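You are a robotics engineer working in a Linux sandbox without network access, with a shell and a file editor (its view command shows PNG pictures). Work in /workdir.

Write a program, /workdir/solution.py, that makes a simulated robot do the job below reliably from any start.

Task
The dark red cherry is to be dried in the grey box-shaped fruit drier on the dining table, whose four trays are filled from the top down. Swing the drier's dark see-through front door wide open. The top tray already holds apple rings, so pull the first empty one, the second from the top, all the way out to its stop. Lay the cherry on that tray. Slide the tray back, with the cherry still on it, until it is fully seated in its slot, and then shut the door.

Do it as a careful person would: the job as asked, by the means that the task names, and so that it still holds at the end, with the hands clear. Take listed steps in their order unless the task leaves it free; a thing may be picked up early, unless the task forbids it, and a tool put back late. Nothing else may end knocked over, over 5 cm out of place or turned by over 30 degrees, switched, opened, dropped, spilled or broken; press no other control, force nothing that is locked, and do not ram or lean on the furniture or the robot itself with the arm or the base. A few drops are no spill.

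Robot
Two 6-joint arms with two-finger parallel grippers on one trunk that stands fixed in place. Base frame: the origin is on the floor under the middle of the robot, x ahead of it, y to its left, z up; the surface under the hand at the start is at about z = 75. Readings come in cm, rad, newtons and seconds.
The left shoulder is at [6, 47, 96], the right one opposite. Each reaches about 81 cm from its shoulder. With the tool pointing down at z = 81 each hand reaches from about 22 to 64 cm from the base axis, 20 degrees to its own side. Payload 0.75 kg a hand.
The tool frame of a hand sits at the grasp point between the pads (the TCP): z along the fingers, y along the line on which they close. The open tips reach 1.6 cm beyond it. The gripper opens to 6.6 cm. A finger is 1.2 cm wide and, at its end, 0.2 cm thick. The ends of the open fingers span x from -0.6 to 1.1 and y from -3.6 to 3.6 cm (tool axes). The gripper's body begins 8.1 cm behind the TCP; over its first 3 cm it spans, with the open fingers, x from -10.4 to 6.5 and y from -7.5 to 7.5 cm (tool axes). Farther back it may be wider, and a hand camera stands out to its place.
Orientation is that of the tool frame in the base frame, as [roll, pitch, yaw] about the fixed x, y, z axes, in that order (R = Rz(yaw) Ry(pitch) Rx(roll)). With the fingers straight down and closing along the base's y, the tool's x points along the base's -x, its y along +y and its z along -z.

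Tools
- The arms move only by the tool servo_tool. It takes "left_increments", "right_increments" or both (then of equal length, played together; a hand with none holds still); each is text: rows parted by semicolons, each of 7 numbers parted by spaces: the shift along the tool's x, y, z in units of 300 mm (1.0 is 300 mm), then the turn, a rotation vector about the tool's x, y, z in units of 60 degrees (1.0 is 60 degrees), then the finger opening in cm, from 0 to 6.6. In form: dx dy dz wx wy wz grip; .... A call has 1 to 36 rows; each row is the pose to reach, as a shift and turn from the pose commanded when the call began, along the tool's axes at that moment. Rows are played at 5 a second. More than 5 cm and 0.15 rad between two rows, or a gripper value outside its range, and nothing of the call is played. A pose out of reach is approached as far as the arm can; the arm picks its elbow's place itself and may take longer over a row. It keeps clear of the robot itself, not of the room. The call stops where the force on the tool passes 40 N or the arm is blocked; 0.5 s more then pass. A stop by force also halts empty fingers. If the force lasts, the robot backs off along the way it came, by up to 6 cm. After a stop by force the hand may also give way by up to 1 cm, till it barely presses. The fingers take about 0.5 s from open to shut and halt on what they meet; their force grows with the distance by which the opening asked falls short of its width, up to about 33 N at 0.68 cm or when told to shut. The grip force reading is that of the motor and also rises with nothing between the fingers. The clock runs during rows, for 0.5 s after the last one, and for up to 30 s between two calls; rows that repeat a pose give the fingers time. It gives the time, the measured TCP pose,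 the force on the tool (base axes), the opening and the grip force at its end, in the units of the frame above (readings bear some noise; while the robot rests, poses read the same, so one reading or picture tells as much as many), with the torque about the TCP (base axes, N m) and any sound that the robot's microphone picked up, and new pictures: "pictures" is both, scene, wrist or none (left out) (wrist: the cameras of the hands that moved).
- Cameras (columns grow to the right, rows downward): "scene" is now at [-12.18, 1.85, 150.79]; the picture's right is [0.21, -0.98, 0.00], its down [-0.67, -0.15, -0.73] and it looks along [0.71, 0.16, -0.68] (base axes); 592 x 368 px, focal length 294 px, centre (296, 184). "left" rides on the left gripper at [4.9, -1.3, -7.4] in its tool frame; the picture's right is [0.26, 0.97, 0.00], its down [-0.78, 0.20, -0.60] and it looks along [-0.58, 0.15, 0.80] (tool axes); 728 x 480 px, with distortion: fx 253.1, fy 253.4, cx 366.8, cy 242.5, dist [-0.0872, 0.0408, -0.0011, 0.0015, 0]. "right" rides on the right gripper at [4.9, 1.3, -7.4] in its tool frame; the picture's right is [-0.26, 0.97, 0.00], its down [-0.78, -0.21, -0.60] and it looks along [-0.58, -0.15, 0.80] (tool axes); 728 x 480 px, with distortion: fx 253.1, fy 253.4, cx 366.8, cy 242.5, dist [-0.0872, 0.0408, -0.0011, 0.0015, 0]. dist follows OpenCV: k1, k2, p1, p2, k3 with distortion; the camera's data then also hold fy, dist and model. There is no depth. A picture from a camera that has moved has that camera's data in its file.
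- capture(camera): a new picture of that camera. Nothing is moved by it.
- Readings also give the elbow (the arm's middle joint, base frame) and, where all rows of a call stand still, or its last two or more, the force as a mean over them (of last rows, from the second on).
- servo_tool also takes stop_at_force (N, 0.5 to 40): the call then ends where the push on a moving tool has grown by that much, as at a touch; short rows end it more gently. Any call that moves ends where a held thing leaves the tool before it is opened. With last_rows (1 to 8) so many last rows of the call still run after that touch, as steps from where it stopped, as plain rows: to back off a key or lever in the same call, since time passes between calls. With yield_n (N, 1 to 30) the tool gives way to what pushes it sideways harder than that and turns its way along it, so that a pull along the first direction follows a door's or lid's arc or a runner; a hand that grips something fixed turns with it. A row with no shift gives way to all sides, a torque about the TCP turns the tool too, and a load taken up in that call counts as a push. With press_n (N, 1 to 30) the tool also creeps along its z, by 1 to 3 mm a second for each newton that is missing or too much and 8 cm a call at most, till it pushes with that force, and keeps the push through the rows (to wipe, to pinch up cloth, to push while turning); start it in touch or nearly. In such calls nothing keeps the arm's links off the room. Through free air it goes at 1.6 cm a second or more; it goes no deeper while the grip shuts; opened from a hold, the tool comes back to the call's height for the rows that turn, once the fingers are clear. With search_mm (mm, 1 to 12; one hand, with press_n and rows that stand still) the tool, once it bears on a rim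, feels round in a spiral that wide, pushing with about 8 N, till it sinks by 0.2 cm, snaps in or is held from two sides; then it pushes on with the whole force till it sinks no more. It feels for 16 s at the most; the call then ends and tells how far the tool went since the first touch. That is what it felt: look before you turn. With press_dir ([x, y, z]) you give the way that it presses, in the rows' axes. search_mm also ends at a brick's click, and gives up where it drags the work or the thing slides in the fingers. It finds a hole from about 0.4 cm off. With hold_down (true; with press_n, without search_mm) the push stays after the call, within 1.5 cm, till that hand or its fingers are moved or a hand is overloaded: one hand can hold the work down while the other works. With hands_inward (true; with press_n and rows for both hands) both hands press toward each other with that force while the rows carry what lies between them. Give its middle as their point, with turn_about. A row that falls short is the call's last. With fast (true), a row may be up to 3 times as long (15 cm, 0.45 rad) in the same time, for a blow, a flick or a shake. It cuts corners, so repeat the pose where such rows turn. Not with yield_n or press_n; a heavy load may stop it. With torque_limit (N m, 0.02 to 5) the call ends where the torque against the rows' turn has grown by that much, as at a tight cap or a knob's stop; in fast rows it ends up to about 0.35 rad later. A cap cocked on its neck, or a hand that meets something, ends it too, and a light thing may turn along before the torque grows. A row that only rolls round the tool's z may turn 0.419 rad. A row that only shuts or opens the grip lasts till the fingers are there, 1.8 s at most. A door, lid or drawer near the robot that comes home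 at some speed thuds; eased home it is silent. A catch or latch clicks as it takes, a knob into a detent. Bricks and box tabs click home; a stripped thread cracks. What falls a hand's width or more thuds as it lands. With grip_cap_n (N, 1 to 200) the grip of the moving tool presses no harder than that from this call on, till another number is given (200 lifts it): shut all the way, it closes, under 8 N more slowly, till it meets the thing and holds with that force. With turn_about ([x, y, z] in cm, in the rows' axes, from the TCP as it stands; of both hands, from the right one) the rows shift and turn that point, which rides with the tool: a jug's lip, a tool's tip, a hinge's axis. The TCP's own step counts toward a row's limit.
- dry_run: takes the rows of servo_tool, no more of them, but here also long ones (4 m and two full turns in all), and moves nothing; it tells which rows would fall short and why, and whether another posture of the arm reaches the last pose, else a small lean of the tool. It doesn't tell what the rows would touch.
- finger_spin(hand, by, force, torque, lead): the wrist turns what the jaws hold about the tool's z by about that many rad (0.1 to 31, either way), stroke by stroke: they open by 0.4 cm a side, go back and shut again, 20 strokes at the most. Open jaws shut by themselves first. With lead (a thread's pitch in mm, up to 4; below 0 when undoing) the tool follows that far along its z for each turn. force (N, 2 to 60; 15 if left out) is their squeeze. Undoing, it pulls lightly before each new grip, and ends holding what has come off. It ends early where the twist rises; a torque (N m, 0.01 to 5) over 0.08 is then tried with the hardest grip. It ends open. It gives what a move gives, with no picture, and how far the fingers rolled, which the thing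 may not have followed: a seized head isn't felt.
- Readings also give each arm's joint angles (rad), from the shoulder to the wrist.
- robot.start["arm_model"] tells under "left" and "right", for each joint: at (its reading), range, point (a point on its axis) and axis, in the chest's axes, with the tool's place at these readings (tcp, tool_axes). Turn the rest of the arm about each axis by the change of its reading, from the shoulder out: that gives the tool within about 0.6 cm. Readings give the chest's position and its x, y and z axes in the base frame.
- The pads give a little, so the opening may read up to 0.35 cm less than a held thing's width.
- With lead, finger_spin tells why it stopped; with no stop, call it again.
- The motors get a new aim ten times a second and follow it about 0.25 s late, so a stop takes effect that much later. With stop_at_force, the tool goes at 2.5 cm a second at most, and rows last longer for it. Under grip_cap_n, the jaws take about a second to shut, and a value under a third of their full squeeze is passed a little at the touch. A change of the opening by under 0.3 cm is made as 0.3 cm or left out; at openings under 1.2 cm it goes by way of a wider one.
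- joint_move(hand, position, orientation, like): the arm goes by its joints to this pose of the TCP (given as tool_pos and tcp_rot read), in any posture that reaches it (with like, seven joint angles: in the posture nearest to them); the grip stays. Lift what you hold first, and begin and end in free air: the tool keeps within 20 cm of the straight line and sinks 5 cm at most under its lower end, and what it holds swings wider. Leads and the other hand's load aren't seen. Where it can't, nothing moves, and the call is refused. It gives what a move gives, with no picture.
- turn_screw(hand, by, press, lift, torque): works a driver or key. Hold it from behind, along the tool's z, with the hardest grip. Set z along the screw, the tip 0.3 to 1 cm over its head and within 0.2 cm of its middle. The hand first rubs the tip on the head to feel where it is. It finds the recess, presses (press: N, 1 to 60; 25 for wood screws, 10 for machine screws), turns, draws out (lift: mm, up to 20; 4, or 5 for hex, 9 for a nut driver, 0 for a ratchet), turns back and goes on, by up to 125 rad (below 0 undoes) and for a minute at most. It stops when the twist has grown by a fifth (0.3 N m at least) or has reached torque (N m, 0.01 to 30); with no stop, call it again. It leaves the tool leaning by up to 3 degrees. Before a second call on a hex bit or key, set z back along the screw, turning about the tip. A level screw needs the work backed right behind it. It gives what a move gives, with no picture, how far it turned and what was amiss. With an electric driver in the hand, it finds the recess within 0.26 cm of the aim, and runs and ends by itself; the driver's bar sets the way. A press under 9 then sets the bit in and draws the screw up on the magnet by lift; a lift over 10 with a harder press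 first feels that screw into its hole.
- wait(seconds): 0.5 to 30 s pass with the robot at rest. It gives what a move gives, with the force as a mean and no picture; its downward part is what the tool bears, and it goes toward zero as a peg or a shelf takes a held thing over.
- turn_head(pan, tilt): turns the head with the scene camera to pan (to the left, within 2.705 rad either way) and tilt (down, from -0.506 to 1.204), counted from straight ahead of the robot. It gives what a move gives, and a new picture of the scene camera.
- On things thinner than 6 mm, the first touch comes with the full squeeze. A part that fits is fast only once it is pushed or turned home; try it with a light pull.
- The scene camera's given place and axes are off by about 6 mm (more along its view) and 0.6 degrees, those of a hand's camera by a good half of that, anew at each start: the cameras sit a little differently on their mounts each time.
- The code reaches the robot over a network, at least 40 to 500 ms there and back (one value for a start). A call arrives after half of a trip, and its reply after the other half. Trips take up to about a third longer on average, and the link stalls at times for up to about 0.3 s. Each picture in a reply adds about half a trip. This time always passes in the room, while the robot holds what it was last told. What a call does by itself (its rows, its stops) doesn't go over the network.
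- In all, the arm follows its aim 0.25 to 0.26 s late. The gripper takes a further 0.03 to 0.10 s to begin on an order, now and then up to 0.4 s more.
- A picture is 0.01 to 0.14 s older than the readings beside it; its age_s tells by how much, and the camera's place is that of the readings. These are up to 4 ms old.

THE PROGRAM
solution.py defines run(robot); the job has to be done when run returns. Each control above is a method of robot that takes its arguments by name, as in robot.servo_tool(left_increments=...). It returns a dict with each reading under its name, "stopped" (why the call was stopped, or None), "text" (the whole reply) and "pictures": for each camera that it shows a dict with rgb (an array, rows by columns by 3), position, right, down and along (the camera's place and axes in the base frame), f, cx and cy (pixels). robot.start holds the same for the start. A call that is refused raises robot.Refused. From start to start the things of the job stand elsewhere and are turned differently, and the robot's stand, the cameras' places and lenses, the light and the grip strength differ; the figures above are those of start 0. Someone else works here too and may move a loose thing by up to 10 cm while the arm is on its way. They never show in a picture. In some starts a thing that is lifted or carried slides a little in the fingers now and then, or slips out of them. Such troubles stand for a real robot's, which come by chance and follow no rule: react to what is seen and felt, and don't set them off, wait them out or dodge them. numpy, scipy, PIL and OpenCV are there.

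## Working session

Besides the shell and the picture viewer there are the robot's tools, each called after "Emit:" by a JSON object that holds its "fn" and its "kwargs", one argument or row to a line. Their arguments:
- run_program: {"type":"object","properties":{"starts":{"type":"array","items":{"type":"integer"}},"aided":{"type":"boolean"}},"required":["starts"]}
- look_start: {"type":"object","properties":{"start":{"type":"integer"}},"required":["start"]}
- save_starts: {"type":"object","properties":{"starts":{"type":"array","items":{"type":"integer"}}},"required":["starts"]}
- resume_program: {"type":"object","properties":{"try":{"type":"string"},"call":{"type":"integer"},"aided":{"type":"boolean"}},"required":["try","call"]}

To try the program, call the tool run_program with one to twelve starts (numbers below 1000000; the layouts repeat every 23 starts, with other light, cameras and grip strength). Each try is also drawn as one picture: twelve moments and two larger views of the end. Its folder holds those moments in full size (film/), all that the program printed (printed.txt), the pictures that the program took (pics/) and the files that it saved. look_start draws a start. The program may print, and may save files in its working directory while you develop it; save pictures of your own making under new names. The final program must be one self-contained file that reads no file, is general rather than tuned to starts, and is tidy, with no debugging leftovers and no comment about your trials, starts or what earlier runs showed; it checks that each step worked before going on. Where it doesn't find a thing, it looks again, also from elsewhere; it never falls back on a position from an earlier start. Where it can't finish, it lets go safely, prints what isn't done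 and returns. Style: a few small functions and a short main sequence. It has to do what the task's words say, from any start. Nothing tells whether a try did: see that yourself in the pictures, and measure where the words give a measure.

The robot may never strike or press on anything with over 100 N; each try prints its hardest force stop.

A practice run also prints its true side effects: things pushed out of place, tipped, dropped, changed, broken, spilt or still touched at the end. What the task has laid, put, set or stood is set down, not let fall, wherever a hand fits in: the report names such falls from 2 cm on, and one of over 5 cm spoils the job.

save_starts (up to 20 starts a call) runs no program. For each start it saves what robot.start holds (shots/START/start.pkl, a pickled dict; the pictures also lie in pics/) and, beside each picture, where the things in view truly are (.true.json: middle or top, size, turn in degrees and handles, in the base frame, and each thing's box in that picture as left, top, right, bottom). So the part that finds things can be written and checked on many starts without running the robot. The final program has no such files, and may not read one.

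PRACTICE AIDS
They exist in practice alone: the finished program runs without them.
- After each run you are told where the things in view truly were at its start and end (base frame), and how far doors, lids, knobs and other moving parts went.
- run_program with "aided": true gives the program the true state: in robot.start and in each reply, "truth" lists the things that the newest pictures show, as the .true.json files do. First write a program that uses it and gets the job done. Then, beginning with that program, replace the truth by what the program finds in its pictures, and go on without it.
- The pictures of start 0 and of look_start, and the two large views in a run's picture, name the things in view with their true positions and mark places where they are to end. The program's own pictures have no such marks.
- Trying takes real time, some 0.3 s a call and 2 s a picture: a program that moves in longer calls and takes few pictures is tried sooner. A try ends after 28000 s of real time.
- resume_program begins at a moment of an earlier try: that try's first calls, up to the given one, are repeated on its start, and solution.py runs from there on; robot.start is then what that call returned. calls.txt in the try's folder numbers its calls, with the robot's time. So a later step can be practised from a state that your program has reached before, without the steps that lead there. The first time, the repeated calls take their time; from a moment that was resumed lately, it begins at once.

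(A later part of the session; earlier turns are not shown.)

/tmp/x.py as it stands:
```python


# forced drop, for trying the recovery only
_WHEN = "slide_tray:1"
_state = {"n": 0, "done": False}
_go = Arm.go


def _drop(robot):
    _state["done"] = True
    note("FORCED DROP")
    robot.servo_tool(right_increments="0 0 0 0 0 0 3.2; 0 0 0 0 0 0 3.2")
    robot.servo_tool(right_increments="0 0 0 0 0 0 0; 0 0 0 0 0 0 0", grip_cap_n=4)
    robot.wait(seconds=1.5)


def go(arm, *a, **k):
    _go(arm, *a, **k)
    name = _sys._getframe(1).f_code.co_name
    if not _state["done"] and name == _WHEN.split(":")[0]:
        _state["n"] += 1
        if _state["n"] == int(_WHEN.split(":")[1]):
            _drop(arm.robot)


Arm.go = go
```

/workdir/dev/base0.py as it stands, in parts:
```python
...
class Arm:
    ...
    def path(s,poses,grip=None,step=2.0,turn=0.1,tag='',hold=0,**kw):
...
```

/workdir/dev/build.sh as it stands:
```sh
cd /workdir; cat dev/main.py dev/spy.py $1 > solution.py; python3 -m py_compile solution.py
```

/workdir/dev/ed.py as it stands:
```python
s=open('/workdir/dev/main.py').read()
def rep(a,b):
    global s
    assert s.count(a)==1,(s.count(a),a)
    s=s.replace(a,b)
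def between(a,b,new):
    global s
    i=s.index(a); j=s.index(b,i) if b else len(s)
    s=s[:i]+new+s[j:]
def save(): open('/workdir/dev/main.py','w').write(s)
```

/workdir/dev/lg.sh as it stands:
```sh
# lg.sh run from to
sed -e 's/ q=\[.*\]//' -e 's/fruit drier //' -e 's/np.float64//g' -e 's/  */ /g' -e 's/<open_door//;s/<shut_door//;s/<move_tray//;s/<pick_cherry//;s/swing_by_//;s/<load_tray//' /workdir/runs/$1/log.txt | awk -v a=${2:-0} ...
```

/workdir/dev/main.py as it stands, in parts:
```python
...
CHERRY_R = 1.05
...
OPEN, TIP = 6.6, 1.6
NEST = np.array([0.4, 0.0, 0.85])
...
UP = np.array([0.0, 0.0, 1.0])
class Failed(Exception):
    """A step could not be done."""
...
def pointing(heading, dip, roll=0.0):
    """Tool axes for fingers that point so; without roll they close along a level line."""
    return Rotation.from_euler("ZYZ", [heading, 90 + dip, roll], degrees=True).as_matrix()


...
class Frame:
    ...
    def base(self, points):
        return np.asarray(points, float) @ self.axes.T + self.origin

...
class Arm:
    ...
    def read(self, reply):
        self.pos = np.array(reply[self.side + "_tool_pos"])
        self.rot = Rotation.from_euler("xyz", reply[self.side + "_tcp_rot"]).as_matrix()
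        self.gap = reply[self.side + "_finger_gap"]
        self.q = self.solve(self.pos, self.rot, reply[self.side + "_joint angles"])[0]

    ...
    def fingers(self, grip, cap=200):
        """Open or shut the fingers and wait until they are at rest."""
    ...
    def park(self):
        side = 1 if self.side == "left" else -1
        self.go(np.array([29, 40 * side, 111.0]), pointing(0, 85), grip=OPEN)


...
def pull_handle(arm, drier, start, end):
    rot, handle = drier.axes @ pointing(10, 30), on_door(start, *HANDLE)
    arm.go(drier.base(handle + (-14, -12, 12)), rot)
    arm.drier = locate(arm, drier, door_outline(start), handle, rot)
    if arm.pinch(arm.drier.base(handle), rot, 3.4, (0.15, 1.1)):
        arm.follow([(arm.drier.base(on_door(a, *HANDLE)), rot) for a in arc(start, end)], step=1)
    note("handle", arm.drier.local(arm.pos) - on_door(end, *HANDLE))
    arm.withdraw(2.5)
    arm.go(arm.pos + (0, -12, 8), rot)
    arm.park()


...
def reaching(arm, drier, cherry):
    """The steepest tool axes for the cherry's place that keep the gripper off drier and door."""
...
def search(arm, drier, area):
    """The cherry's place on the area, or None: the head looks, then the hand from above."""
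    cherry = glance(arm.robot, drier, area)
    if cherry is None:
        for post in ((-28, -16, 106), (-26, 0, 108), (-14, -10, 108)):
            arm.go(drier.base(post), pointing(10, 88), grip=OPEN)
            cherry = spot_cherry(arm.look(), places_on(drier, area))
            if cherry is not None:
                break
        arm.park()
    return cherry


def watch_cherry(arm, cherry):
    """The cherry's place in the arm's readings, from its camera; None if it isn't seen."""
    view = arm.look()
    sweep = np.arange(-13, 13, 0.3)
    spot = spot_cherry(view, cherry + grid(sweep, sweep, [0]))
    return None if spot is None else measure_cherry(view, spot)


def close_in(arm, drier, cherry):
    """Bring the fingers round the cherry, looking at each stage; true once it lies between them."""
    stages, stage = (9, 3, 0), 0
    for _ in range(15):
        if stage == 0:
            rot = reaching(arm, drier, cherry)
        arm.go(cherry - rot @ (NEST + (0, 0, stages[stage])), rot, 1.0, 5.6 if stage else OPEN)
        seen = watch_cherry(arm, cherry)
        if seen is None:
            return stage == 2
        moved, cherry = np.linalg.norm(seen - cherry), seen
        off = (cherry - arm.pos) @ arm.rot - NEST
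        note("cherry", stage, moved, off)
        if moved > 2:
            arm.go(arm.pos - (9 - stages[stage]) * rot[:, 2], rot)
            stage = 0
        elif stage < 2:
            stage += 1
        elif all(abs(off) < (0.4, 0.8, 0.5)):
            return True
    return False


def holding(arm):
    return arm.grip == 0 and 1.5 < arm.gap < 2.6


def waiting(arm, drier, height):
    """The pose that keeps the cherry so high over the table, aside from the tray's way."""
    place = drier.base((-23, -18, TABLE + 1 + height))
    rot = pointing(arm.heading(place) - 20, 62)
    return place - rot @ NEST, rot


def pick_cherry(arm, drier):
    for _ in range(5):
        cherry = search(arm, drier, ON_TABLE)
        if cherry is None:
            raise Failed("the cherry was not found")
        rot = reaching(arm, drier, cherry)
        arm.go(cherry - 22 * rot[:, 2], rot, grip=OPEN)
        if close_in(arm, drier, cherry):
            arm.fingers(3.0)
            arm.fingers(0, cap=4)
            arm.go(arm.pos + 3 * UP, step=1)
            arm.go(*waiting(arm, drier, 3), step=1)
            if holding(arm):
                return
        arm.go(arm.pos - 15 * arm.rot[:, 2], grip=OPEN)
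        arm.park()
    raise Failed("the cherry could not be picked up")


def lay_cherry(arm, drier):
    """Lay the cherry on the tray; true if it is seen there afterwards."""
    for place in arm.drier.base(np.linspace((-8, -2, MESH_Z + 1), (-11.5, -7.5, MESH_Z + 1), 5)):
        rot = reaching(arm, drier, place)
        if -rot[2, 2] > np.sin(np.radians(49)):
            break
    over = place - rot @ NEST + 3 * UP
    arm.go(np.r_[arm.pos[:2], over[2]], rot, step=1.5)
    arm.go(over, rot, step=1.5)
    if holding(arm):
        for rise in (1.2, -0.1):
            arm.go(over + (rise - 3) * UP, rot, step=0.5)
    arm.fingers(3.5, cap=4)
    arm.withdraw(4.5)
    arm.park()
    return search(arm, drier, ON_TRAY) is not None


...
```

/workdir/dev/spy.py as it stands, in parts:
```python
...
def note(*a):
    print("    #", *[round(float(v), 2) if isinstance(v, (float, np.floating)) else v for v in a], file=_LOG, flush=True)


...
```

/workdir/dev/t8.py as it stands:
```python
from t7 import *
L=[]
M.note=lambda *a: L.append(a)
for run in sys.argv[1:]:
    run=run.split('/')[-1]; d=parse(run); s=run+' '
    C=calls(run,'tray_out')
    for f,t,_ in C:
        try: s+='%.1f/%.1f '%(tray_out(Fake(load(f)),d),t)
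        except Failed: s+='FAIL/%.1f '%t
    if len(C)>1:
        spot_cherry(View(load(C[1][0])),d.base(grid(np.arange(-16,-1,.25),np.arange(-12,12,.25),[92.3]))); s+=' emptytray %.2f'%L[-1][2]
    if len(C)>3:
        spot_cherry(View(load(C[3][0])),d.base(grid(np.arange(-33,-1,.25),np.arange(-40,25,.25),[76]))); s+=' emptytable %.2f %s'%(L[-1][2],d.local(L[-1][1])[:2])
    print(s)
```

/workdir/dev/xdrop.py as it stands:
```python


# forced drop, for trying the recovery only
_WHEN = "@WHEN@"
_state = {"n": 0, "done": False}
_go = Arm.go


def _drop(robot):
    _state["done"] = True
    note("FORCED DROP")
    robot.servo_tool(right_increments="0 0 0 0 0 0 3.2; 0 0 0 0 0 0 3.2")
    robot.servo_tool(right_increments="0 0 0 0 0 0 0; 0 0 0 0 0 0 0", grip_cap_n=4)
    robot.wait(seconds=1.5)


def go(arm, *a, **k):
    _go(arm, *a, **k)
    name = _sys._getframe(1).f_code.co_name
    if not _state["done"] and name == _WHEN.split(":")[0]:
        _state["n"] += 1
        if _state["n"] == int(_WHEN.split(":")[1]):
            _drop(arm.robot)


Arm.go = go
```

```bash
cd /workdir; cat > /tmp/s.py <<'E'
import re,glob,numpy as np
np.set_printoptions(precision=2,suppress=True,linewidth=200)
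O=[];G=[]
for run in sorted(glob.glob('runs/01[3-8]*')):
    log=open(run+'/log.txt').read()
    piv=np.array(re.search(r'door \(\S+ \[(.*?)\]',log).group(1).split(','),float)
    T=np.array([m.split(',') for m in re.findall(r'T cherry \[(.*)\]',log)],float)
    T=T[T[:,2]<76.3]-piv+[0.1,14.9,85]
    offs=[np.array(m.split(),float) for m in re.findall(r'# cherry 2 \S+ \[(.*?)\]',log)]
    if not offs: continue
    gaps=re.findall(r'\] pick_cherry.* gap=(\S+) gf=(\S+)',log)[-1]
    O.append(offs[0]); print(run[5:],T[0,:2],T[-1,:2],'plate %.1f'%np.linalg.norm(T[-1,:2]-[-11.2,-25.8]),len(offs),offs[0],gaps)
O=np.array(O); print(O.mean(0),O.std(0),abs(O).max(0))
E
python3 /tmp/s.py; python3 dev/t8.py runs/015* runs/016* runs/017* 2>&1 | sed 's/.*emptytray/emptytray/' | sort -k4 -r | head -4;  sh dev/lg.sh 019_start113 105 135 | grep -v "^$" | cut -c1-215
```

```text
013_start18 [-6.7 -5.2] [-6.7 -5. ] plate 21.3 1 [-0.07  0.06  0.12] ('2.07', '3.0')
013_start20 [-29.  -8.] [-28.9  -8.2] plate 25.0 1 [ 0.25  0.19 -0.17] ('1.9', '4.8')
013_start3 [-26.3 -18.8] [-26.2 -18.8] plate 16.6 1 [-0.04  0.04  0.15] ('2.04', '2.6')
013_start4 [-9.  -4.8] [-8.9 -5. ] plate 20.9 1 [0.01 0.25 0.01] ('2.01', '3.8')
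014_start12 [-9.7 -8.9] [-9.6 -9. ] plate 16.9 1 [ 0.02  0.09 -0.03] ('1.95', '5.4')
014_start13 [-25.5 -18. ] [-25.3 -18.1] plate 16.1 1 [-0.21 -0.1   0.1 ] ('1.99', '4.4')
014_start16 [-10.1  -1.2] [-24.5 -15.3] plate 16.9 1 [-0.21  0.01 -0.07] ('1.9', '5.3')
014_start3 [-26.3 -18.8] [-26.1 -19. ] plate 16.4 1 [-0.04  0.25  0.14] ('2.04', '2.9')
014_start5 [-14.6 -10.2] [-22.5 -18.4] plate 13.5 2 [ 0.04 -0.28  0.56] ('1.92', '4.9')
014_start9 [-27.7 -13.7] [-27.2 -14.4] plate 19.6 1 [0.03 0.04 0.04] ('2.09', '2.6')
015_start1 [-21.9  -6.4] [-18.2  -3. ] plate 23.9 1 [ 0.07  0.17 -0.21] ('2.04', '3.5')
015_start10 [-16.5  -0.7] [-16.7  -0.3] plate 26.1 1 [ 0.02 -0.32  0.48] ('2.01', '2.9')
015_start16 [-10.1  -1.2] [-10.   -1.2] plate 24.6 1 [-0.27 -0.06  0.04] ('1.9', '5.5')
015_start5 [-14.6 -10.2] [-15.1  -9.1] plate 17.1 2 [ 0.08 -0.3   0.54] ('1.96', '2.4')
015_start6 [-27.1  -7.6] [-21.7 -13.8] plate 15.9 1 [ 0.03  0.19 -0.1 ] ('1.89', '5.0')
015_start8 [-22.2  -8.8] [-22.2  -8.8] plate 20.2 1 [ 0.09 -0.09 -0.02] ('2.06', '3.0')
016_start11 [-27.8 -10.3] [-27.5 -10.7] plate 22.2 1 [-0.02  0.22  0.02] ('2.05', '3.2')
016_start14 [-24.3 -11. ] [-24.4 -10.8] plate 20.0 1 [-0.15 -0.17 -0.03] ('2.08', '2.7')
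016_start15 [-22.7  -1.2] [-22.4  -1.5] plate 26.8 1 [0.32 0.2  0.11] ('2.04', '4.8')
016_start17 [-23.2 -10.9] [-23.1 -11.1] plate 18.9 1 [-0.04 -0.03  0.23] ('1.91', '5.6')
016_start19 [-20.2  -5.8] [-26.3 -11.8] plate 20.6 1 [ 0.01 -0.09 -0.1 ] ('2.08', '2.8')
016_start2 [-16.4  -2.5] [-19.7   5.1] plate 32.0 1 [ 0.12 -0.11  0.01] ('1.93', '5.8')
016_start21 [-13.   -5.2] [-12.6  -5.6] plate 20.2 1 [0.14 0.   0.2 ] ('2.09', '2.3')
016_start22 [-27.9 -12.2] [-27.6 -12.5] plate 21.1 1 [-0.31  0.26 -0.21] ('1.94', '5.0')
016_start7 [-20.7   0. ] [-20.6   0.1] plate 27.6 1 [-0.01  0.35 -0.16] ('2.02', '3.5')
017_start100 [-22.2  -8.8] [-21.5  -9.9] plate 18.9 1 [-0.11  0.11  0.11] ('1.89', '5.3')
017_start101 [-27.7 -13.7] [-27.7 -13.6] plate 20.5 1 [ 0.23  0.05 -0.01] ('2.09', '2.8')
017_start102 [-16.5  -0.7] [-16.4  -0.7] plate 25.6 1 [ 0.07 -0.04 -0.07] ('2.05', '4.3')
017_start103 [-27.8 -10.3] [-27.1 -11.3] plate 21.5 1 [0.01 0.11 0.27] ('1.96', '5.3')
017_start104 [-9.7 -8.9] [-9.4 -9.1] plate 16.8 1 [ 0.13  0.06 -0.07] ('2.0', '4.2')
017_start105 [-25.5 -18. ] [-25.4 -18.1] plate 16.2 1 [-0.17  0.   -0.22] ('1.97', '4.0')
017_start106 [-24.3 -11. ] [-24.4 -10.8] plate 20.0 1 [ 0.28  0.02 -0.09] ('2.08', '2.2')
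017_start107 [-22.7  -1.2] [-22.5  -1.4] plate 26.9 1 [ 0.07  0.18 -0.01] ('2.1', '2.8')
017_start108 [-10.1  -1.2] [-10.2  -1. ] plate 24.8 1 [-0.13 -0.03 -0.3 ] ('1.91', '5.5')
017_start109 [-23.2 -10.9] [-23.2 -10.9] plate 19.1 1 [-0.01  0.06  0.03] ('1.96', '4.9')
018_start0 [-7.9 -3.6] [-7.9 -3.5] plate 22.5 1 [-0.21  0.19  0.15] ('2.07', '3.8')
018_start101 [-27.7 -13.7] [-27.7 -13.6] plate 20.5 1 [-0.03  0.04 -0.18] ('2.09', '2.7')
018_start106 [-24.3 -11. ] [-27.6  -5.1] plate 26.4 1 [0.24 0.07 0.  ] ('1.92', '5.0')
018_start110 [-6.7 -5.2] [-6.5 -5.5] plate 20.8 1 [0.17 0.26 0.25] ('2.06', '3.5')
018_start19 [-20.2  -5.8] [-20.3  -5.3] plate 22.4 1 [ 0.08  0.07 -0.44] ('2.04', '5.1')
018_start4 [-9.  -4.8] [-9.  -4.8] plate 21.1 1 [ 0.1   0.14 -0.11] ('2.01', '3.8')
[0.01 0.05 0.02] [0.15 0.15 0.21] [0.32 0.35 0.56]
emptytray -0.01 emptytable 0.12 [-1.5 -7.5]
emptytray 0.00 emptytable 0.11 [-1.5  -7.25]
emptytray -0.00 emptytable 0.09 [-1.5 -7.5]
emptytray -0.01 emptytable 0.08 [-1.75 -7.5 ]
[105] withdraw<slide_tray t=246.5 L n=9 p=[52.29 1.05 93.51] F=[ 14.7 -17.4 -6.3] gap=3.53 gf=0.1 | # err [-0.06 0.27 0.53]
[106] withdraw<slide_tray t=248.0 L n=4 p=[47.43 2.12 94.89] F=[ 11.4 -16.6 -5.8] gap=3.53 gf=0.0 | # err [ 0.05 -0.01 -0.02]
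[107] slide_tray t=251.7 L n=15 p=[ 29.53 0.38 109.14] F=[ 1.4 1.3 -8.6] gap=3.53 gf=0.2 | # err [ 0.32 -0.03 0.14]
[108] park<slide_tray t=259.4 L n=35 p=[ 28.84 39.83 111.07] F=[ 2.3 -1.3 -7. ] gap=6.59 gf=0.1 | # err [-0.16 -0.17 0.07]
[109] tray_out t=260.5 | # tray_out [(1.2000000000000035), (1.2500000000000038)] 166.76 203.4
[110] glance<search t=261.8 | # spot [ 31.84 -18.85 76. ] 0.27
[111] pick_cherry t=265.9 R n=16 p=[ 28.06 -20.86 97.49] F=[ -6.5 -10.2 -1.6] gap=6.59 gf=0.1 | # err [ 0.36 0.15 -0.03]
[112] close_in t=269.6 R n=15 p=[ 30.01 -19.69 85.71] F=[0.9 4.5 7.7] gap=6.59 gf=0.2 | # err [-0.27 -0.03 -0.01]
[113] look<watch_cherry<close_in t=None | # spot [ 32.25 -17.49 76. ] 0.45 | # measure [ 32.28 -17.67 76.19] [0.15 0.17 0.43] | # cherry 0 1.35 [-1.34 0.71 9.08]
[114] close_in t=272.4 R n=9 p=[ 31.88 -17.92 80. ] F=[ -9.1 -10.1 5.1] gap=5.6 gf=0.1 | # err [-0.04 -0.06 -0.04]
[115] look<watch_cherry<close_in t=None | # spot [ 31.88 -17.47 76.19] 0.46 | # measure [ 32.18 -17.61 76.09] [0.24 0.53 0.7 ] | # cherry 1 0.15 [0.01 0.13 3.06]
[116] close_in t=274.5 R n=5 p=[ 32.4 -17.18 77.34] F=[-9.3 -8.4 12.4] gap=5.57 gf=0.1 | # err [0.03 0.33 0.33]
[117] look<watch_cherry<close_in t=None | # spot [ 32.08 -17.41 76.09] 0.44 | # measure [ 32.12 -17.59 76.15] [0.3 0.36 0.9 ] | # cherry 2 0.09 [ 0.29 -0.24 0.21]
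[118] fingers t=276.1 R n=2 p=[ 32.4 -17.36 76.95] F=[-5.9 -8.2 3.7] gap=2.96 gf=0.0
[119] fingers t=278.3 R n=2 p=[ 32.43 -17.27 76.94] F=[-6.5 -5.6 4.4] gap=1.96 gf=5.2 | T cherry [31.9, -17.9, 76.0]
[120] fingers t=279.4 R n=2 p=[ 32.45 -17.26 76.94] F=[-6.7 -6.8 4.2] gap=1.96 gf=5.3 | T cherry [32.0, -17.9, 76.0]
[121] pick_cherry t=281.5 R n=7 p=[ 32.36 -17.62 79.42] F=[ -3.8 -3.4 -10.4] gap=1.96 gf=5.0 | T cherry [31.8, -18.2, 78.5] | # err [-0.09 -0.36 -0.52]
[122] pick_cherry t=283.6 R n=7 p=[ 30.18 -20.45 80.16] F=[ 8. 10.5 -7.2] gap=1.96 gf=5.0 | T cherry [30.3, -21.1, 79.1] | # err [0.14 0.16 0.22]
[123] tray_out t=284.8 | # tray_out [(1.2000000000000035), (1.2500000000000038)] 166.49 203.67
[124] slide_tray t=292.6 L n=35 p=[ 29.48 0.35 108.75] F=[-2.8 16.7 -3.5] gap=6.59 gf=0.1 | T cherry [30.2, -21.2, 79.1] | # err [ 0.27 -0.06 -0.25]
[125] pinch<slide_tray t=296.3 L n=15 p=[47.08 2.43 95.13] F=[-9.9 13.7 2.6] gap=3.5 gf=0.0 | T cherry [30.1, -21.2, 79.1] | # err [-0.13 0.26 0.11]
[126] pinch<slide_tray t=298.3 L n=7 p=[50.54 1.24 93.48] F=[-10.5 14.9 2.6] gap=3.5 gf=0.1 | # err [ 0.16 -0.06 -0.34]
[127] pinch<slide_tray t=299.8 L n=4 p=[52.5 0.65 92.98] F=[-12.2 16. 3.4] gap=3.5 gf=0.0 | T cherry [30.1, -21.2, 79.2] | # err [-0.15 -0.02 0.02]
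[128] pinch<slide_tray t=301.5 L n=5 p=[54.55 0.14 92.21] F=[-13.4 16.7 3.2] gap=3.5 gf=0.0 | # err [ 0.09 -0.04 -0.07]
[129] fingers<pinch<slide_tray t=302.8 L n=2 p=[54.57 0.13 92.2 ] F=[-11.8 13.7 3.9] gap=1.67 gf=32.6
[130] fingers<pinch<slide_tray t=303.9 L n=2 p=[54.58 0.12 92.2 ] F=[-11.9 13.2 4.1] gap=1.67 gf=32.7
[131] slide_tray t=310.4 L n=29 p=[37.72 0.2 92.27] F=[ 6.8 -19.8 -9. ] gap=1.63 gf=32.7 | T upper tray (16.9, [[38.0, -1.8, 92.0]]) | # err [-0.36 -0.03 0.07]
[132] slide_tray t=312.9 L n=9 p=[36.51 0.48 92.29] F=[ 17.6 -24.1 -13.5] gap=1.63 gf=33.1 | T door (105.5, [53.1, 13.1, 85.0]) | T upper tray (18.0, [[36.8, -1.5, 92.0]]) | # err [0.63 0.24 0.09] | # tray 0.07 1.63
[133] withdraw<slide_tray t=313.9 L n=2 p=[36.51 0.51 92.28] F=[ 11.3 -21.3 -10.3] gap=1.61 gf=32.8 | T door (105.5, [53.1, 13.2, 85.0]) | # err [ 0. 0.03 -0.01]
[134] fingers<withdraw<slide_tray t=315.2 L n=2 p=[36.44 0.63 92.55] F=[ 5.7 -15.3 -7.1] gap=3.51 gf=0.1 | T cherry [30.1, -21.1, 79.3]
[135] withdraw<slide_tray t=317.7 L n=9 p=[34.14 1.23 93.5 ] F=[ 5.6 -15.8 -6.5] gap=3.51 gf=0.1 | # err [-0.02 -0.02 0.12]
```

```bash
cd /workdir/dev; cat > /tmp/e.py <<'E'
import sys; sys.path.insert(0,'/workdir/dev')
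from ed import *
rep('''        for post in ((-28, -16, 106), (-26, 0, 108), (-14, -10, 108)):
            arm.go(drier.base(post), pointing(10, 88), grip=OPEN)
''','''        for post in drier.base([(-28, -18, 104), (-28, -4, 100), (-16, -16, 104)]):
            arm.go(post, reaching(arm, drier, post), grip=OPEN)
''')
between('def close_in(','def waiting(','''def close_in(arm, drier, cherry):
    """Bring the fingers round the cherry, looking at each stage; true once it is between them."""
    for _ in range(5):
        rot = reaching(arm, drier, cherry)
        for back, grip in ((9, OPEN), (3, 3.6), (0, 3.6), (1.5, 3.0), (0, 3.0)):
            arm.go(cherry - rot @ (NEST + (0, 0, back)), rot, 1.0, grip)
            seen = watch_cherry(arm, cherry)
            if seen is None:
                return back == 0
            moved, cherry = np.linalg.norm(seen - cherry), seen
            off = (cherry - arm.pos) @ arm.rot - NEST
            note("cherry", back, moved, off)
            if moved > (3 if back == 9 else 1):
                break
            if back == 0 and all(abs(off) < (0.4, 0.6, 0.5)):
                return True
        arm.go(arm.pos - (9 - back) * rot[:, 2], rot)
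    return False


def holding(arm):
    return arm.grip == 0 and arm.gap > 1


''')
between('''            arm.fingers(3.0)
            arm.fingers(0, cap=4)''','''        arm.park()
    raise Failed("the cherry could not be picked''','''            arm.fingers(3.0)
            arm.fingers(0, cap=4)
            if abs(arm.gap - 2 * CHERRY_R) < 0.4:
                arm.go(arm.pos + 3 * UP, step=1)
                arm.go(*waiting(arm, drier, 3), step=1)
                if holding(arm):
                    return
        arm.fingers(3.6)
        arm.go(arm.pos - 15 * arm.rot[:, 2])
''')
between('''    over = place - rot @ NEST + 3 * UP''','''    arm.fingers(3.5, cap=4)''','''    down = place - rot @ NEST
    for pos, step in ((np.r_[arm.pos[:2], down[2] + 3], 1.5), (down + 3 * UP, 1.5),
                      (down + 1.2 * UP, 0.5), (down - 0.1 * UP, 0.5)):
        if holding(arm):
            arm.go(pos, rot, step)
''')
save()
E
python3 /tmp/e.py; sed 's/@WHEN@/lay_cherry:1/' xdrop.py > /tmp/x.py; sh build.sh /tmp/x.py
```

```text
(no output)
```

Emit:
{"fn": "run_program", "kwargs": {
  "starts": [112,114,115,116],
  "aided": true
}}

```text
start 112: the program ran to its end; ended at 451 s after 176 calls; force stops 0; side effects: cherry was dropped, not set down; cherry was let fall 18 cm into its place; picture: runs/020_start112/film.png
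truly, at the start (base frame, cm): fruit drier door middle [53.3, 7.8, 91.2], turned to 0.2 degrees (shut 0.0, open 110.0); cherry middle [24.0, 0.0, 76.0], turned -111.0 degrees; raclette cheese slice middle [42.0, -18.0, 77.7], turned -48.0 degrees; raclette cheese slice middle [42.0, -18.0, 77.1], turned -62.0 degrees; raclette cheese slice middle [42.0, -18.0, 76.5], turned -76.0 degrees; raclette cheese slice middle [42.0, -18.0, 75.9], turned -90.0 degrees; cheese plate middle [42.0, -18.0, 75.9], turned -90.0 degrees; fruit drier heat dial middle [52.0, -1.0, 78.2], turned to 0.0 degrees (shut 0.0, open 200.0); bread roll middle [39.0, -35.5, 77.3]
truly, at the end (base frame, cm): fruit drier door middle [38.6, 27.7, 91.2], turned to 108.0 degrees (shut 0.0, open 110.0); fruit drier upper tray middle [66.0, 8.1, 91.2], slid to 0.0 (shut 0.0, open 18.0); cherry middle [27.2, -14.8, 76.0], turned 156.0 degrees; fruit drier upper tray top [67.8, 8.0, 91.3], turned 89.0 degrees; bread roll middle [39.0, -35.5, 77.3]; fork middle [41.0, -44.5, 75.1], turned -90.0 degrees; fork middle [42.0, 40.5, 75.1], turned -90.0 degrees; bread roll middle [50.0, -35.5, 77.3]; raclette cheese slice middle [42.0, -18.0, 77.7], turned -48.0 degrees; wine glass middle [61.0, 37.0, 83.2], turned -90.0 degrees; raclette cheese slice middle [42.0, -18.0, 77.1], turned -62.0 degrees; dinner plate middle [41.0, -60.0, 75.9], turned -90.0 degrees; raclette cheese slice middle [42.0, -18.0, 76.5], turned -76.0 degrees; raclette cheese slice middle [42.0, -18.0, 75.9], turned -90.0 degrees; cheese plate middle [42.0, -18.0, 75.9], turned -90.0 degrees
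truly, parts that move: fruit drier door turns from 0 (shut) to 110 (open) degrees: 0.2 at the start, 0 to 108 on the way, 108 at the end; fruit drier heat dial turns from 0 (shut) to 200 (open) degrees: 0 at the start, 0 to 0 on the way, 0 at the end; pepper mill head turns from 0 (shut) to 360 (open) degrees: -0 at the start, -0 to -0 on the way, -0 at the end; fruit drier upper tray slides from 0 (shut) to 180 (open) mm: 0.4 at the start, -0 to 180 on the way, 0 at the end; fruit drier top tray slides from 0 (shut) to 180 (open) mm: 0.5 at the start, -0 to 0.5 on the way, 0 at the end; fruit drier lower tray slides from 0 (shut) to 180 (open) mm: 0.2 at the start, 0.2 to 0.2 on the way, 0.2 at the end; fruit drier bottom tray slides from 0 (shut) to 180 (open) mm: 0 at the start, 0 to 0 on the way, 0 at the end
Not done: lay the cherry on the pulled-out tray, slide the tray back, shut the door; the cherry could not be picked up.

start 114: the program ran to its end; ended at 319 s after 121 calls; force stops 0; side effects: none; picture: runs/020_start114/film.png
truly, at the start (base frame, cm): fruit drier door middle [53.3, -2.2, 91.2], turned to 0.2 degrees (shut 0.0, open 110.0); cherry middle [25.1, -14.2, 76.0], turned 92.0 degrees; raclette cheese slice middle [42.0, -28.0, 77.7], turned -48.0 degrees; raclette cheese slice middle [42.0, -28.0, 77.1], turned -62.0 degrees; raclette cheese slice middle [42.0, -28.0, 76.5], turned -76.0 degrees; raclette cheese slice middle [42.0, -28.0, 75.9], turned -90.0 degrees; cheese plate middle [42.0, -28.0, 75.9], turned -90.0 degrees; fruit drier heat dial middle [52.0, -11.0, 78.2], turned to 0.0 degrees (shut 0.0, open 200.0); bread roll middle [39.0, -45.5, 77.3]; fork middle [42.0, 30.5, 75.1], turned -90.0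 degrees
truly, at the end (base frame, cm): fruit drier door middle [38.4, 16.3, 91.2], turned to 103.9 degrees (shut 0.0, open 110.0); fruit drier upper tray middle [66.1, -2.0, 91.2], slid to 0.1 (shut 0.0, open 18.0); cherry middle [51.8, -2.6, 76.0], turned -147.0 degrees; fruit drier upper tray top [67.9, -2.0, 91.3], turned 90.0 degrees; bread roll middle [39.0, -45.5, 77.3]; raclette cheese slice middle [42.0, -28.0, 77.7], turned -48.0 degrees; raclette cheese slice middle [42.0, -28.0, 77.1], turned -62.0 degrees; raclette cheese slice middle [42.0, -28.0, 76.5], turned -76.0 degrees; raclette cheese slice middle [42.0, -28.0, 75.9], turned -90.0 degrees; cheese plate middle [42.0, -28.0, 75.9], turned -90.0 degrees; fork middle [42.0, 30.5, 75.1], turned -90.0 degrees; bread roll middle [50.0, -45.5, 77.3]; fork middle [41.0, -54.5, 75.1], turned -90.0 degrees; wine glass middle [61.0, 27.0, 83.2], turned -90.0 degrees
truly, parts that move: fruit drier door turns from 0 (shut) to 110 (open) degrees: 0.2 at the start, -0 to 103.9 on the way, 103.9 at the end; fruit drier heat dial turns from 0 (shut) to 200 (open) degrees: 0 at the start, 0 to 0 on the way, 0 at the end; pepper mill head turns from 0 (shut) to 360 (open) degrees: -0 at the start, -0 to -0 on the way, -0 at the end; fruit drier upper tray slides from 0 (shut) to 180 (open) mm: 0.4 at the start, -0 to 180 on the way, 1 at the end; fruit drier top tray slides from 0 (shut) to 180 (open) mm: 0.5 at the start, -0 to 0.5 on the way, 0 at the end; fruit drier lower tray slides from 0 (shut) to 180 (open) mm: 0.2 at the start, 0.2 to 0.2 on the way, 0.2 at the end; fruit drier bottom tray slides from 0 (shut) to 180 (open) mm: 0 at the start, 0 to 0 on the way, 0 at the end; intercom call button slides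 from 0 (shut) to 2 (open) mm: -0 at the start, -0 to -0 on the way, -0 at the end
Not done: lay the cherry on the pulled-out tray, slide the tray back, shut the door; the cherry was not found.

start 115: the program ran to its end; ended at 475 s after 180 calls; force stops 0; side effects: none; picture: runs/020_start115/film.png
truly, at the start (base frame, cm): fruit drier door middle [58.3, 2.8, 91.2], turned to 0.2 degrees (shut 0.0, open 110.0); cherry middle [50.1, -0.6, 76.0], turned 108.0 degrees; raclette cheese slice middle [47.0, -23.0, 77.7], turned -48.0 degrees; raclette cheese slice middle [47.0, -23.0, 77.1], turned -62.0 degrees; raclette cheese slice middle [47.0, -23.0, 76.5], turned -76.0 degrees; raclette cheese slice middle [47.0, -23.0, 75.9], turned -90.0 degrees; cheese plate middle [47.0, -23.0, 75.9], turned -90.0 degrees; fruit drier heat dial middle [57.0, -6.0, 78.2], turned to 0.0 degrees (shut 0.0, open 200.0)
truly, at the end (base frame, cm): fruit drier door middle [58.2, 3.0, 91.2], turned to -0.0 degrees (shut 0.0, open 110.0); fruit drier upper tray middle [71.0, 3.0, 91.2], slid to 0.0 (shut 0.0, open 18.0); fruit drier upper tray top [72.8, 3.0, 91.3], turned 89.0 degrees; bread roll middle [44.0, -40.5, 77.3]; fork middle [47.0, 35.5, 75.1], turned -90.0 degrees; raclette cheese slice middle [47.0, -23.0, 77.7], turned -48.0 degrees; fork middle [46.0, -49.5, 75.1], turned -90.0 degrees; raclette cheese slice middle [47.0, -23.0, 77.1], turned -62.0 degrees; raclette cheese slice middle [47.0, -23.0, 76.5], turned -76.0 degrees; bread roll middle [55.0, -40.5, 77.3]; raclette cheese slice middle [47.0, -23.0, 75.9], turned -90.0 degrees; cheese plate middle [47.0, -23.0, 75.9], turned -90.0 degrees
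truly, parts that move: fruit drier door turns from 0 (shut) to 110 (open) degrees: 0.2 at the start, 0 to 109.9 on the way, -0 at the end; fruit drier heat dial turns from 0 (shut) to 200 (open) degrees: 0 at the start, 0 to 0 on the way, 0 at the end; pepper mill head turns from 0 (shut) to 360 (open) degrees: -0 at the start, -0 to -0 on the way, -0 at the end; fruit drier upper tray slides from 0 (shut) to 180 (open) mm: 0.4 at the start, -0 to 180 on the way, 0 at the end; fruit drier top tray slides from 0 (shut) to 180 (open) mm: 0.5 at the start, -0 to 0.5 on the way, 0 at the end; fruit drier lower tray slides from 0 (shut) to 180 (open) mm: 0.2 at the start, 0.2 to 0.2 on the way, 0.2 at the end; fruit drier bottom tray slides from 0 (shut) to 180 (open) mm: 0 at the start, 0 to 0 on the way, 0 at the end
Done: the cherry is on the second tray, and tray and door are shut.

start 116: the program ran to its end; ended at 481 s after 176 calls; force stops 0; side effects: none; picture: runs/020_start116/film.png
truly, at the start (base frame, cm): fruit drier door middle [53.3, -2.2, 91.2], turned to 0.2 degrees (shut 0.0, open 110.0); cherry middle [31.1, -8.4, 76.0], turned -52.0 degrees; raclette cheese slice middle [42.0, -28.0, 77.7], turned -48.0 degrees; raclette cheese slice middle [42.0, -28.0, 77.1], turned -62.0 degrees; raclette cheese slice middle [42.0, -28.0, 76.5], turned -76.0 degrees; raclette cheese slice middle [42.0, -28.0, 75.9], turned -90.0 degrees; cheese plate middle [42.0, -28.0, 75.9], turned -90.0 degrees; fruit drier heat dial middle [52.0, -11.0, 78.2], turned to 0.0 degrees (shut 0.0, open 200.0); bread roll middle [39.0, -45.5, 77.3]; pepper mill head middle [68.0, -32.0, 88.3], turned to -0.0 degrees (shut 0.0, open 360.0)
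truly, at the end (base frame, cm): fruit drier door middle [53.3, -2.3, 91.2], turned to 0.0 degrees (shut 0.0, open 110.0); fruit drier upper tray middle [66.1, -2.0, 91.2], slid to 0.0 (shut 0.0, open 18.0); fruit drier upper tray top [67.9, -2.0, 91.3], turned 90.0 degrees; bread roll middle [39.0, -45.5, 77.3]; raclette cheese slice middle [42.0, -28.0, 77.7], turned -48.0 degrees; raclette cheese slice middle [42.0, -28.0, 77.1], turned -62.0 degrees; raclette cheese slice middle [42.0, -28.0, 76.5], turned -76.0 degrees; raclette cheese slice middle [42.0, -28.0, 75.9], turned -90.0 degrees; cheese plate middle [42.0, -28.0, 75.9], turned -90.0 degrees; fork middle [42.0, 30.5, 75.1], turned -90.0 degrees; bread roll middle [50.0, -45.5, 77.3]; fork middle [41.0, -54.5, 75.1], turned -90.0 degrees; wine glass middle [61.0, 27.0, 83.2], turned -90.0 degrees
truly, parts that move: fruit drier door turns from 0 (shut) to 110 (open) degrees: 0.2 at the start, 0 to 106.3 on the way, 0 at the end; fruit drier heat dial turns from 0 (shut) to 200 (open) degrees: 0 at the start, 0 to 0 on the way, 0 at the end; pepper mill head turns from 0 (shut) to 360 (open) degrees: -0 at the start, -0 to -0 on the way, -0 at the end; fruit drier upper tray slides from 0 (shut) to 180 (open) mm: 0.4 at the start, -0 to 180 on the way, 0 at the end; fruit drier top tray slides from 0 (shut) to 180 (open) mm: 0.5 at the start, 0.4 to 0.5 on the way, 0.4 at the end; fruit drier lower tray slides from 0 (shut) to 180 (open) mm: 0.2 at the start, 0.2 to 0.2 on the way, 0.2 at the end; fruit drier bottom tray slides from 0 (shut) to 180 (open) mm: 0 at the start, 0 to 0 on the way, 0 at the end; intercom call button slides from 0 (shut) to 2 (open) mm: -0 at the start, -0 to -0 on the way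, -0 at the end
Done: the cherry is on the second tray, and tray and door are shut.
```

```bash
cd /workdir; for s in 112 114 115 116; do grep -A12 "FORCED" runs/020_start$s/log.txt | grep "T cherry" | tr '\n' ' '; echo; done; sh dev/lg.sh 020_start112 100 150 | grep -v "^$" | cut -c1-215
```

```text
        T cherry [27.0, -14.3, 76.1]         T cherry [27.1, -14.4, 76.0] 
        T cherry [51.8, -2.9, 76.2]         T cherry [51.8, -2.6, 76.0] 
        T cherry [54.9, -9.5, 76.1]         T cherry [55.0, -9.5, 76.0] 
        T cherry [50.9, -1.7, 76.1]         T cherry [47.0, -1.6, 76.0] 
[100] park<slide_tray t=264.4 L n=35 p=[ 28.71 40.08 111.16] F=[ -9. 1. -10.8] gap=6.6 gf=0.0 | # err [-0.29 0.08 0.16]
[101] tray_out t=265.7 | # tray_out [(1.6500000000000041), (1.3500000000000036)] 160.06 188.68
[102] glance<search t=267.1 | # spot [ 26.91 -14.68 76. ] 0.23
[103] pick_cherry t=272.0 R n=19 p=[ 23.6 -17.25 97.93] F=[ -4.2 -10.8 -2.5] gap=6.6 gf=0.1 | # err [0.43 0.15 0.41]
[104] close_in t=276.1 R n=16 p=[ 25.31 -15.72 85.38] F=[-1.8 -1.8 4.1] gap=6.6 gf=0.1 | # err [-0.18 -0.09 -0.34]
[105] look<watch_cherry<close_in t=None | # spot [ 27.61 -13.83 76. ] 0.53 | # measure [ 27.9 -13.78 75.4 ] [0.17 0.39 0.52] | # cherry 9 1.51 [-1.52 -0.03 9.58]
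[106] close_in t=279.2 R n=9 p=[ 27.51 -14.04 79.25] F=[-7.2 -9.7 4.8] gap=3.6 gf=0.1 | # err [-0.06 -0.02 0.01]
[107] look<watch_cherry<close_in t=None | # spot [ 27.8 -13.58 75.4 ] 0.53 | # measure [ 27.72 -13.75 75.37] [0.27 0.65 1.07] | # cherry 3 0.18 [0.04 0.1 3.02]
[108] close_in t=281.5 R n=5 p=[ 27.87 -13.73 76.74] F=[-10.1 -14.2 20.8] gap=3.64 gf=0.9 | # err [-0.02 -0.11 0.46]
[109] look<watch_cherry<close_in t=None | # spot [ 27.62 -13.55 75.37] 0.53 | # measure [ 27.57 -13.7 75.56] [0.34 0.79 1.78] | # cherry 0 0.25 [0.06 0.2 0.26]
[110] fingers t=283.5 R n=2 p=[ 28.04 -13.93 76.74] F=[ -6.9 -13. 23.6] gap=3.08 gf=4.3 | T cherry [27.1, -14.6, 76.0]
[111] fingers t=289.5 R n=2 p=[ 28.05 -13.94 76.74] F=[ -8.3 -11.9 23.9] gap=3.06 gf=3.2
[112] fingers t=290.9 R n=2 p=[ 27.87 -13.74 76.75] F=[-7.8 -7.7 21.9] gap=3.61 gf=1.8
[113] pick_cherry t=294.1 R n=12 p=[ 25.28 -15.61 90.91] F=[ 0.6 1.2 -10.9] gap=3.55 gf=0.1 | # err [-0.03 0.01 -0.5 ]
[114] park t=299.1 R n=21 p=[ 29.11 -39.79 111.1 ] F=[-8.5 -0.6 -8.6] gap=6.55 gf=0.0 | # err [0.11 0.21 0.1 ]
[115] glance<search t=300.5 | # spot [ 26.9 -14.93 76. ] 0.3
[116] pick_cherry t=305.4 R n=19 p=[ 23.41 -17.82 97.51] F=[ -4. -11.7 -1.3] gap=6.55 gf=0.0 | # err [ 0.16 -0.26 -0.01]
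[117] close_in t=309.4 R n=16 p=[ 25.41 -15.77 85.6 ] F=[-1.1 1.7 6.9] gap=6.55 gf=0.0 | # err [-0.17 0.04 -0.12]
[118] look<watch_cherry<close_in t=None | # spot [ 27.7 -14.01 76. ] 0.5 | # measure [ 28. -13.91 75.36] [0.19 0.4 0.47] | # cherry 9 1.55 [-1.38 -0.07 9.83]
[119] close_in t=312.6 R n=9 p=[ 27.67 -14.03 79.19] F=[-6.7 -8.9 5.2] gap=3.55 gf=0.1 | # err [ 0. 0.13 -0.02]
[120] look<watch_cherry<close_in t=None | # spot [ 27.6 -13.71 75.36] 0.52 | # measure [ 27.77 -13.87 75.35] [0.59 0.67 1.45] | # cherry 3 0.23 [0.23 0.07 2.95]
[121] close_in t=314.8 R n=4 p=[ 27.95 -13.78 76.79] F=[-11.1 -13.6 21.6] gap=3.6 gf=1.3 | # err [ 0.01 -0.04 0.53]
[122] look<watch_cherry<close_in t=None | # spot [ 27.67 -13.67 75.35] 0.51 | # measure [ 27.62 -13.85 75.57] [0.63 0.89 1.85] | # cherry 0 0.27 [0.15 0.14 0.28]
[123] fingers t=316.7 R n=2 p=[ 28.1 -13.96 76.75] F=[-10.4 -16.5 23.9] gap=3.1 gf=3.4
[124] fingers t=322.7 R n=2 p=[ 28.1 -13.96 76.75] F=[-10.4 -15.4 24.3] gap=3.1 gf=2.8
[125] fingers t=324.1 R n=2 p=[ 27.96 -13.78 76.77] F=[-10.2 -10.6 22.5] gap=3.63 gf=0.8
[126] pick_cherry t=327.4 R n=12 p=[ 25.33 -15.59 90.8 ] F=[ 1.5 1.2 -10.4] gap=3.6 gf=0.1 | # err [-0.12 0.08 -0.64]
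[127] park t=332.0 R n=19 p=[ 28.98 -40.3 110.93] F=[ 2.5 2.6 -6.2] gap=6.6 gf=0.2 | # err [-0.02 -0.3 -0.07]
[128] glance<search t=333.3 | # spot [ 26.9 -14.93 76. ] 0.29
[129] pick_cherry t=338.2 R n=19 p=[ 23.46 -17.65 97.55] F=[ -4.5 -11.2 -2.2] gap=6.6 gf=0.0 | # err [ 0.21 -0.09 0.03]
[130] close_in t=342.2 R n=16 p=[ 25.4 -15.89 85.59] F=[0.2 1.9 7.2] gap=6.6 gf=0.1 | # err [-0.18 -0.08 -0.13]
[131] look<watch_cherry<close_in t=None | # spot [ 27.7 -14.01 76. ] 0.49 | # measure [ 28. -13.87 75.3 ] [0.4 0.44 0.7 ] | # cherry 9 1.61 [-1.46 0.05 9.9 ]
[132] close_in t=345.6 R n=10 p=[ 27.74 -14.12 79.13] F=[-6. -9.1 5.8] gap=3.6 gf=0.0 | # err [ 0.06 0. -0.02]
[133] look<watch_cherry<close_in t=None | # spot [ 27.6 -13.97 75.3 ] 0.52 | # measure [ 27.68 -13.93 75.52] [0.53 0.69 1.21] | # cherry 3 0.39 [0.27 0.19 2.7 ]
[134] close_in t=347.7 R n=4 p=[ 27.88 -13.89 76.76] F=[ -8.5 -12.1 20. ] gap=3.64 gf=1.8 | # err [ 0.02 -0.09 0.33]
[135] look<watch_cherry<close_in t=None | # spot [ 27.58 -13.73 75.52] 0.54 | # measure [ 27.63 -13.84 75.49] [0.72 0.79 1.81] | # cherry 0 0.11 [0.03 0.18 0.35]
[136] fingers t=349.6 R n=2 p=[ 28.03 -14.11 76.75] F=[ -8.7 -16.5 19.8] gap=3.06 gf=2.9 | T cherry [27.2, -14.7, 76.0]
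[137] fingers t=355.7 R n=2 p=[ 28.03 -14.11 76.74] F=[ -8. -15.3 21. ] gap=3.08 gf=3.6
[138] fingers t=357.1 R n=2 p=[ 27.88 -13.87 76.75] F=[ -9.5 -15.9 18.8] gap=3.63 gf=2.5
[139] pick_cherry t=360.3 R n=12 p=[ 25.21 -15.42 91.18] F=[ 1.6 1.3 -9.5] gap=3.57 gf=0.0 | # err [-0.17 0.28 -0.25]
[140] park t=364.9 R n=19 p=[ 28.91 -40.26 110.81] F=[ 3.3 2.6 -7.6] gap=6.57 gf=0.0 | # err [-0.09 -0.26 -0.19]
[141] glance<search t=366.2 | # spot [ 27.15 -14.94 76. ] 0.28
[142] pick_cherry t=371.1 R n=19 p=[ 23.73 -17.45 97.65] F=[-4.7 -9.5 -1.1] gap=6.57 gf=0.0 | # err [0.29 0.12 0.13]
[143] close_in t=375.1 R n=16 p=[ 25.75 -16.17 85.42] F=[0. 2.3 6.1] gap=6.57 gf=0.0 | # err [-0.02 -0.34 -0.3 ]
[144] look<watch_cherry<close_in t=None | # spot [ 27.6 -14.34 76. ] 0.5 | # measure [ 28.05 -14.06 75.32] [0.15 0.42 0.45] | # cherry 9 1.41 [-1.45 0.37 9.66]
[145] close_in t=378.3 R n=9 p=[ 27.66 -14.14 79.3 ] F=[-5.5 -8.1 6.1] gap=3.57 gf=0.1 | # err [-0.07 0.16 0.13]
[146] look<watch_cherry<close_in t=None | # spot [ 27.95 -13.86 75.32] 0.52 | # measure [ 27.82 -14.03 75.46] [0.29 0.68 0.93] | # cherry 3 0.27 [ 0.23 -0.02 2.95]
[147] close_in t=380.4 R n=4 p=[ 27.97 -14. 76.76] F=[-12.4 -14.8 18.8] gap=3.61 gf=1.8 | # err [-0.02 -0.09 0.39]
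[148] look<watch_cherry<close_in t=None | # spot [ 27.72 -13.83 75.46] 0.53 | # measure [ 27.71 -13.97 75.53] [0.75 0.83 1.37] | # cherry 0 0.15 [0.04 0.18 0.32]
[149] fingers t=382.4 R n=2 p=[ 28.12 -14.19 76.75] F=[-10.4 -14.8 22.4] gap=3.1 gf=3.0 | T cherry [27.2, -14.8, 76.0]
[150] fingers t=388.4 R n=2 p=[ 28.13 -14.19 76.75] F=[ -9.6 -14.6 23.7] gap=3.1 gf=2.8
```

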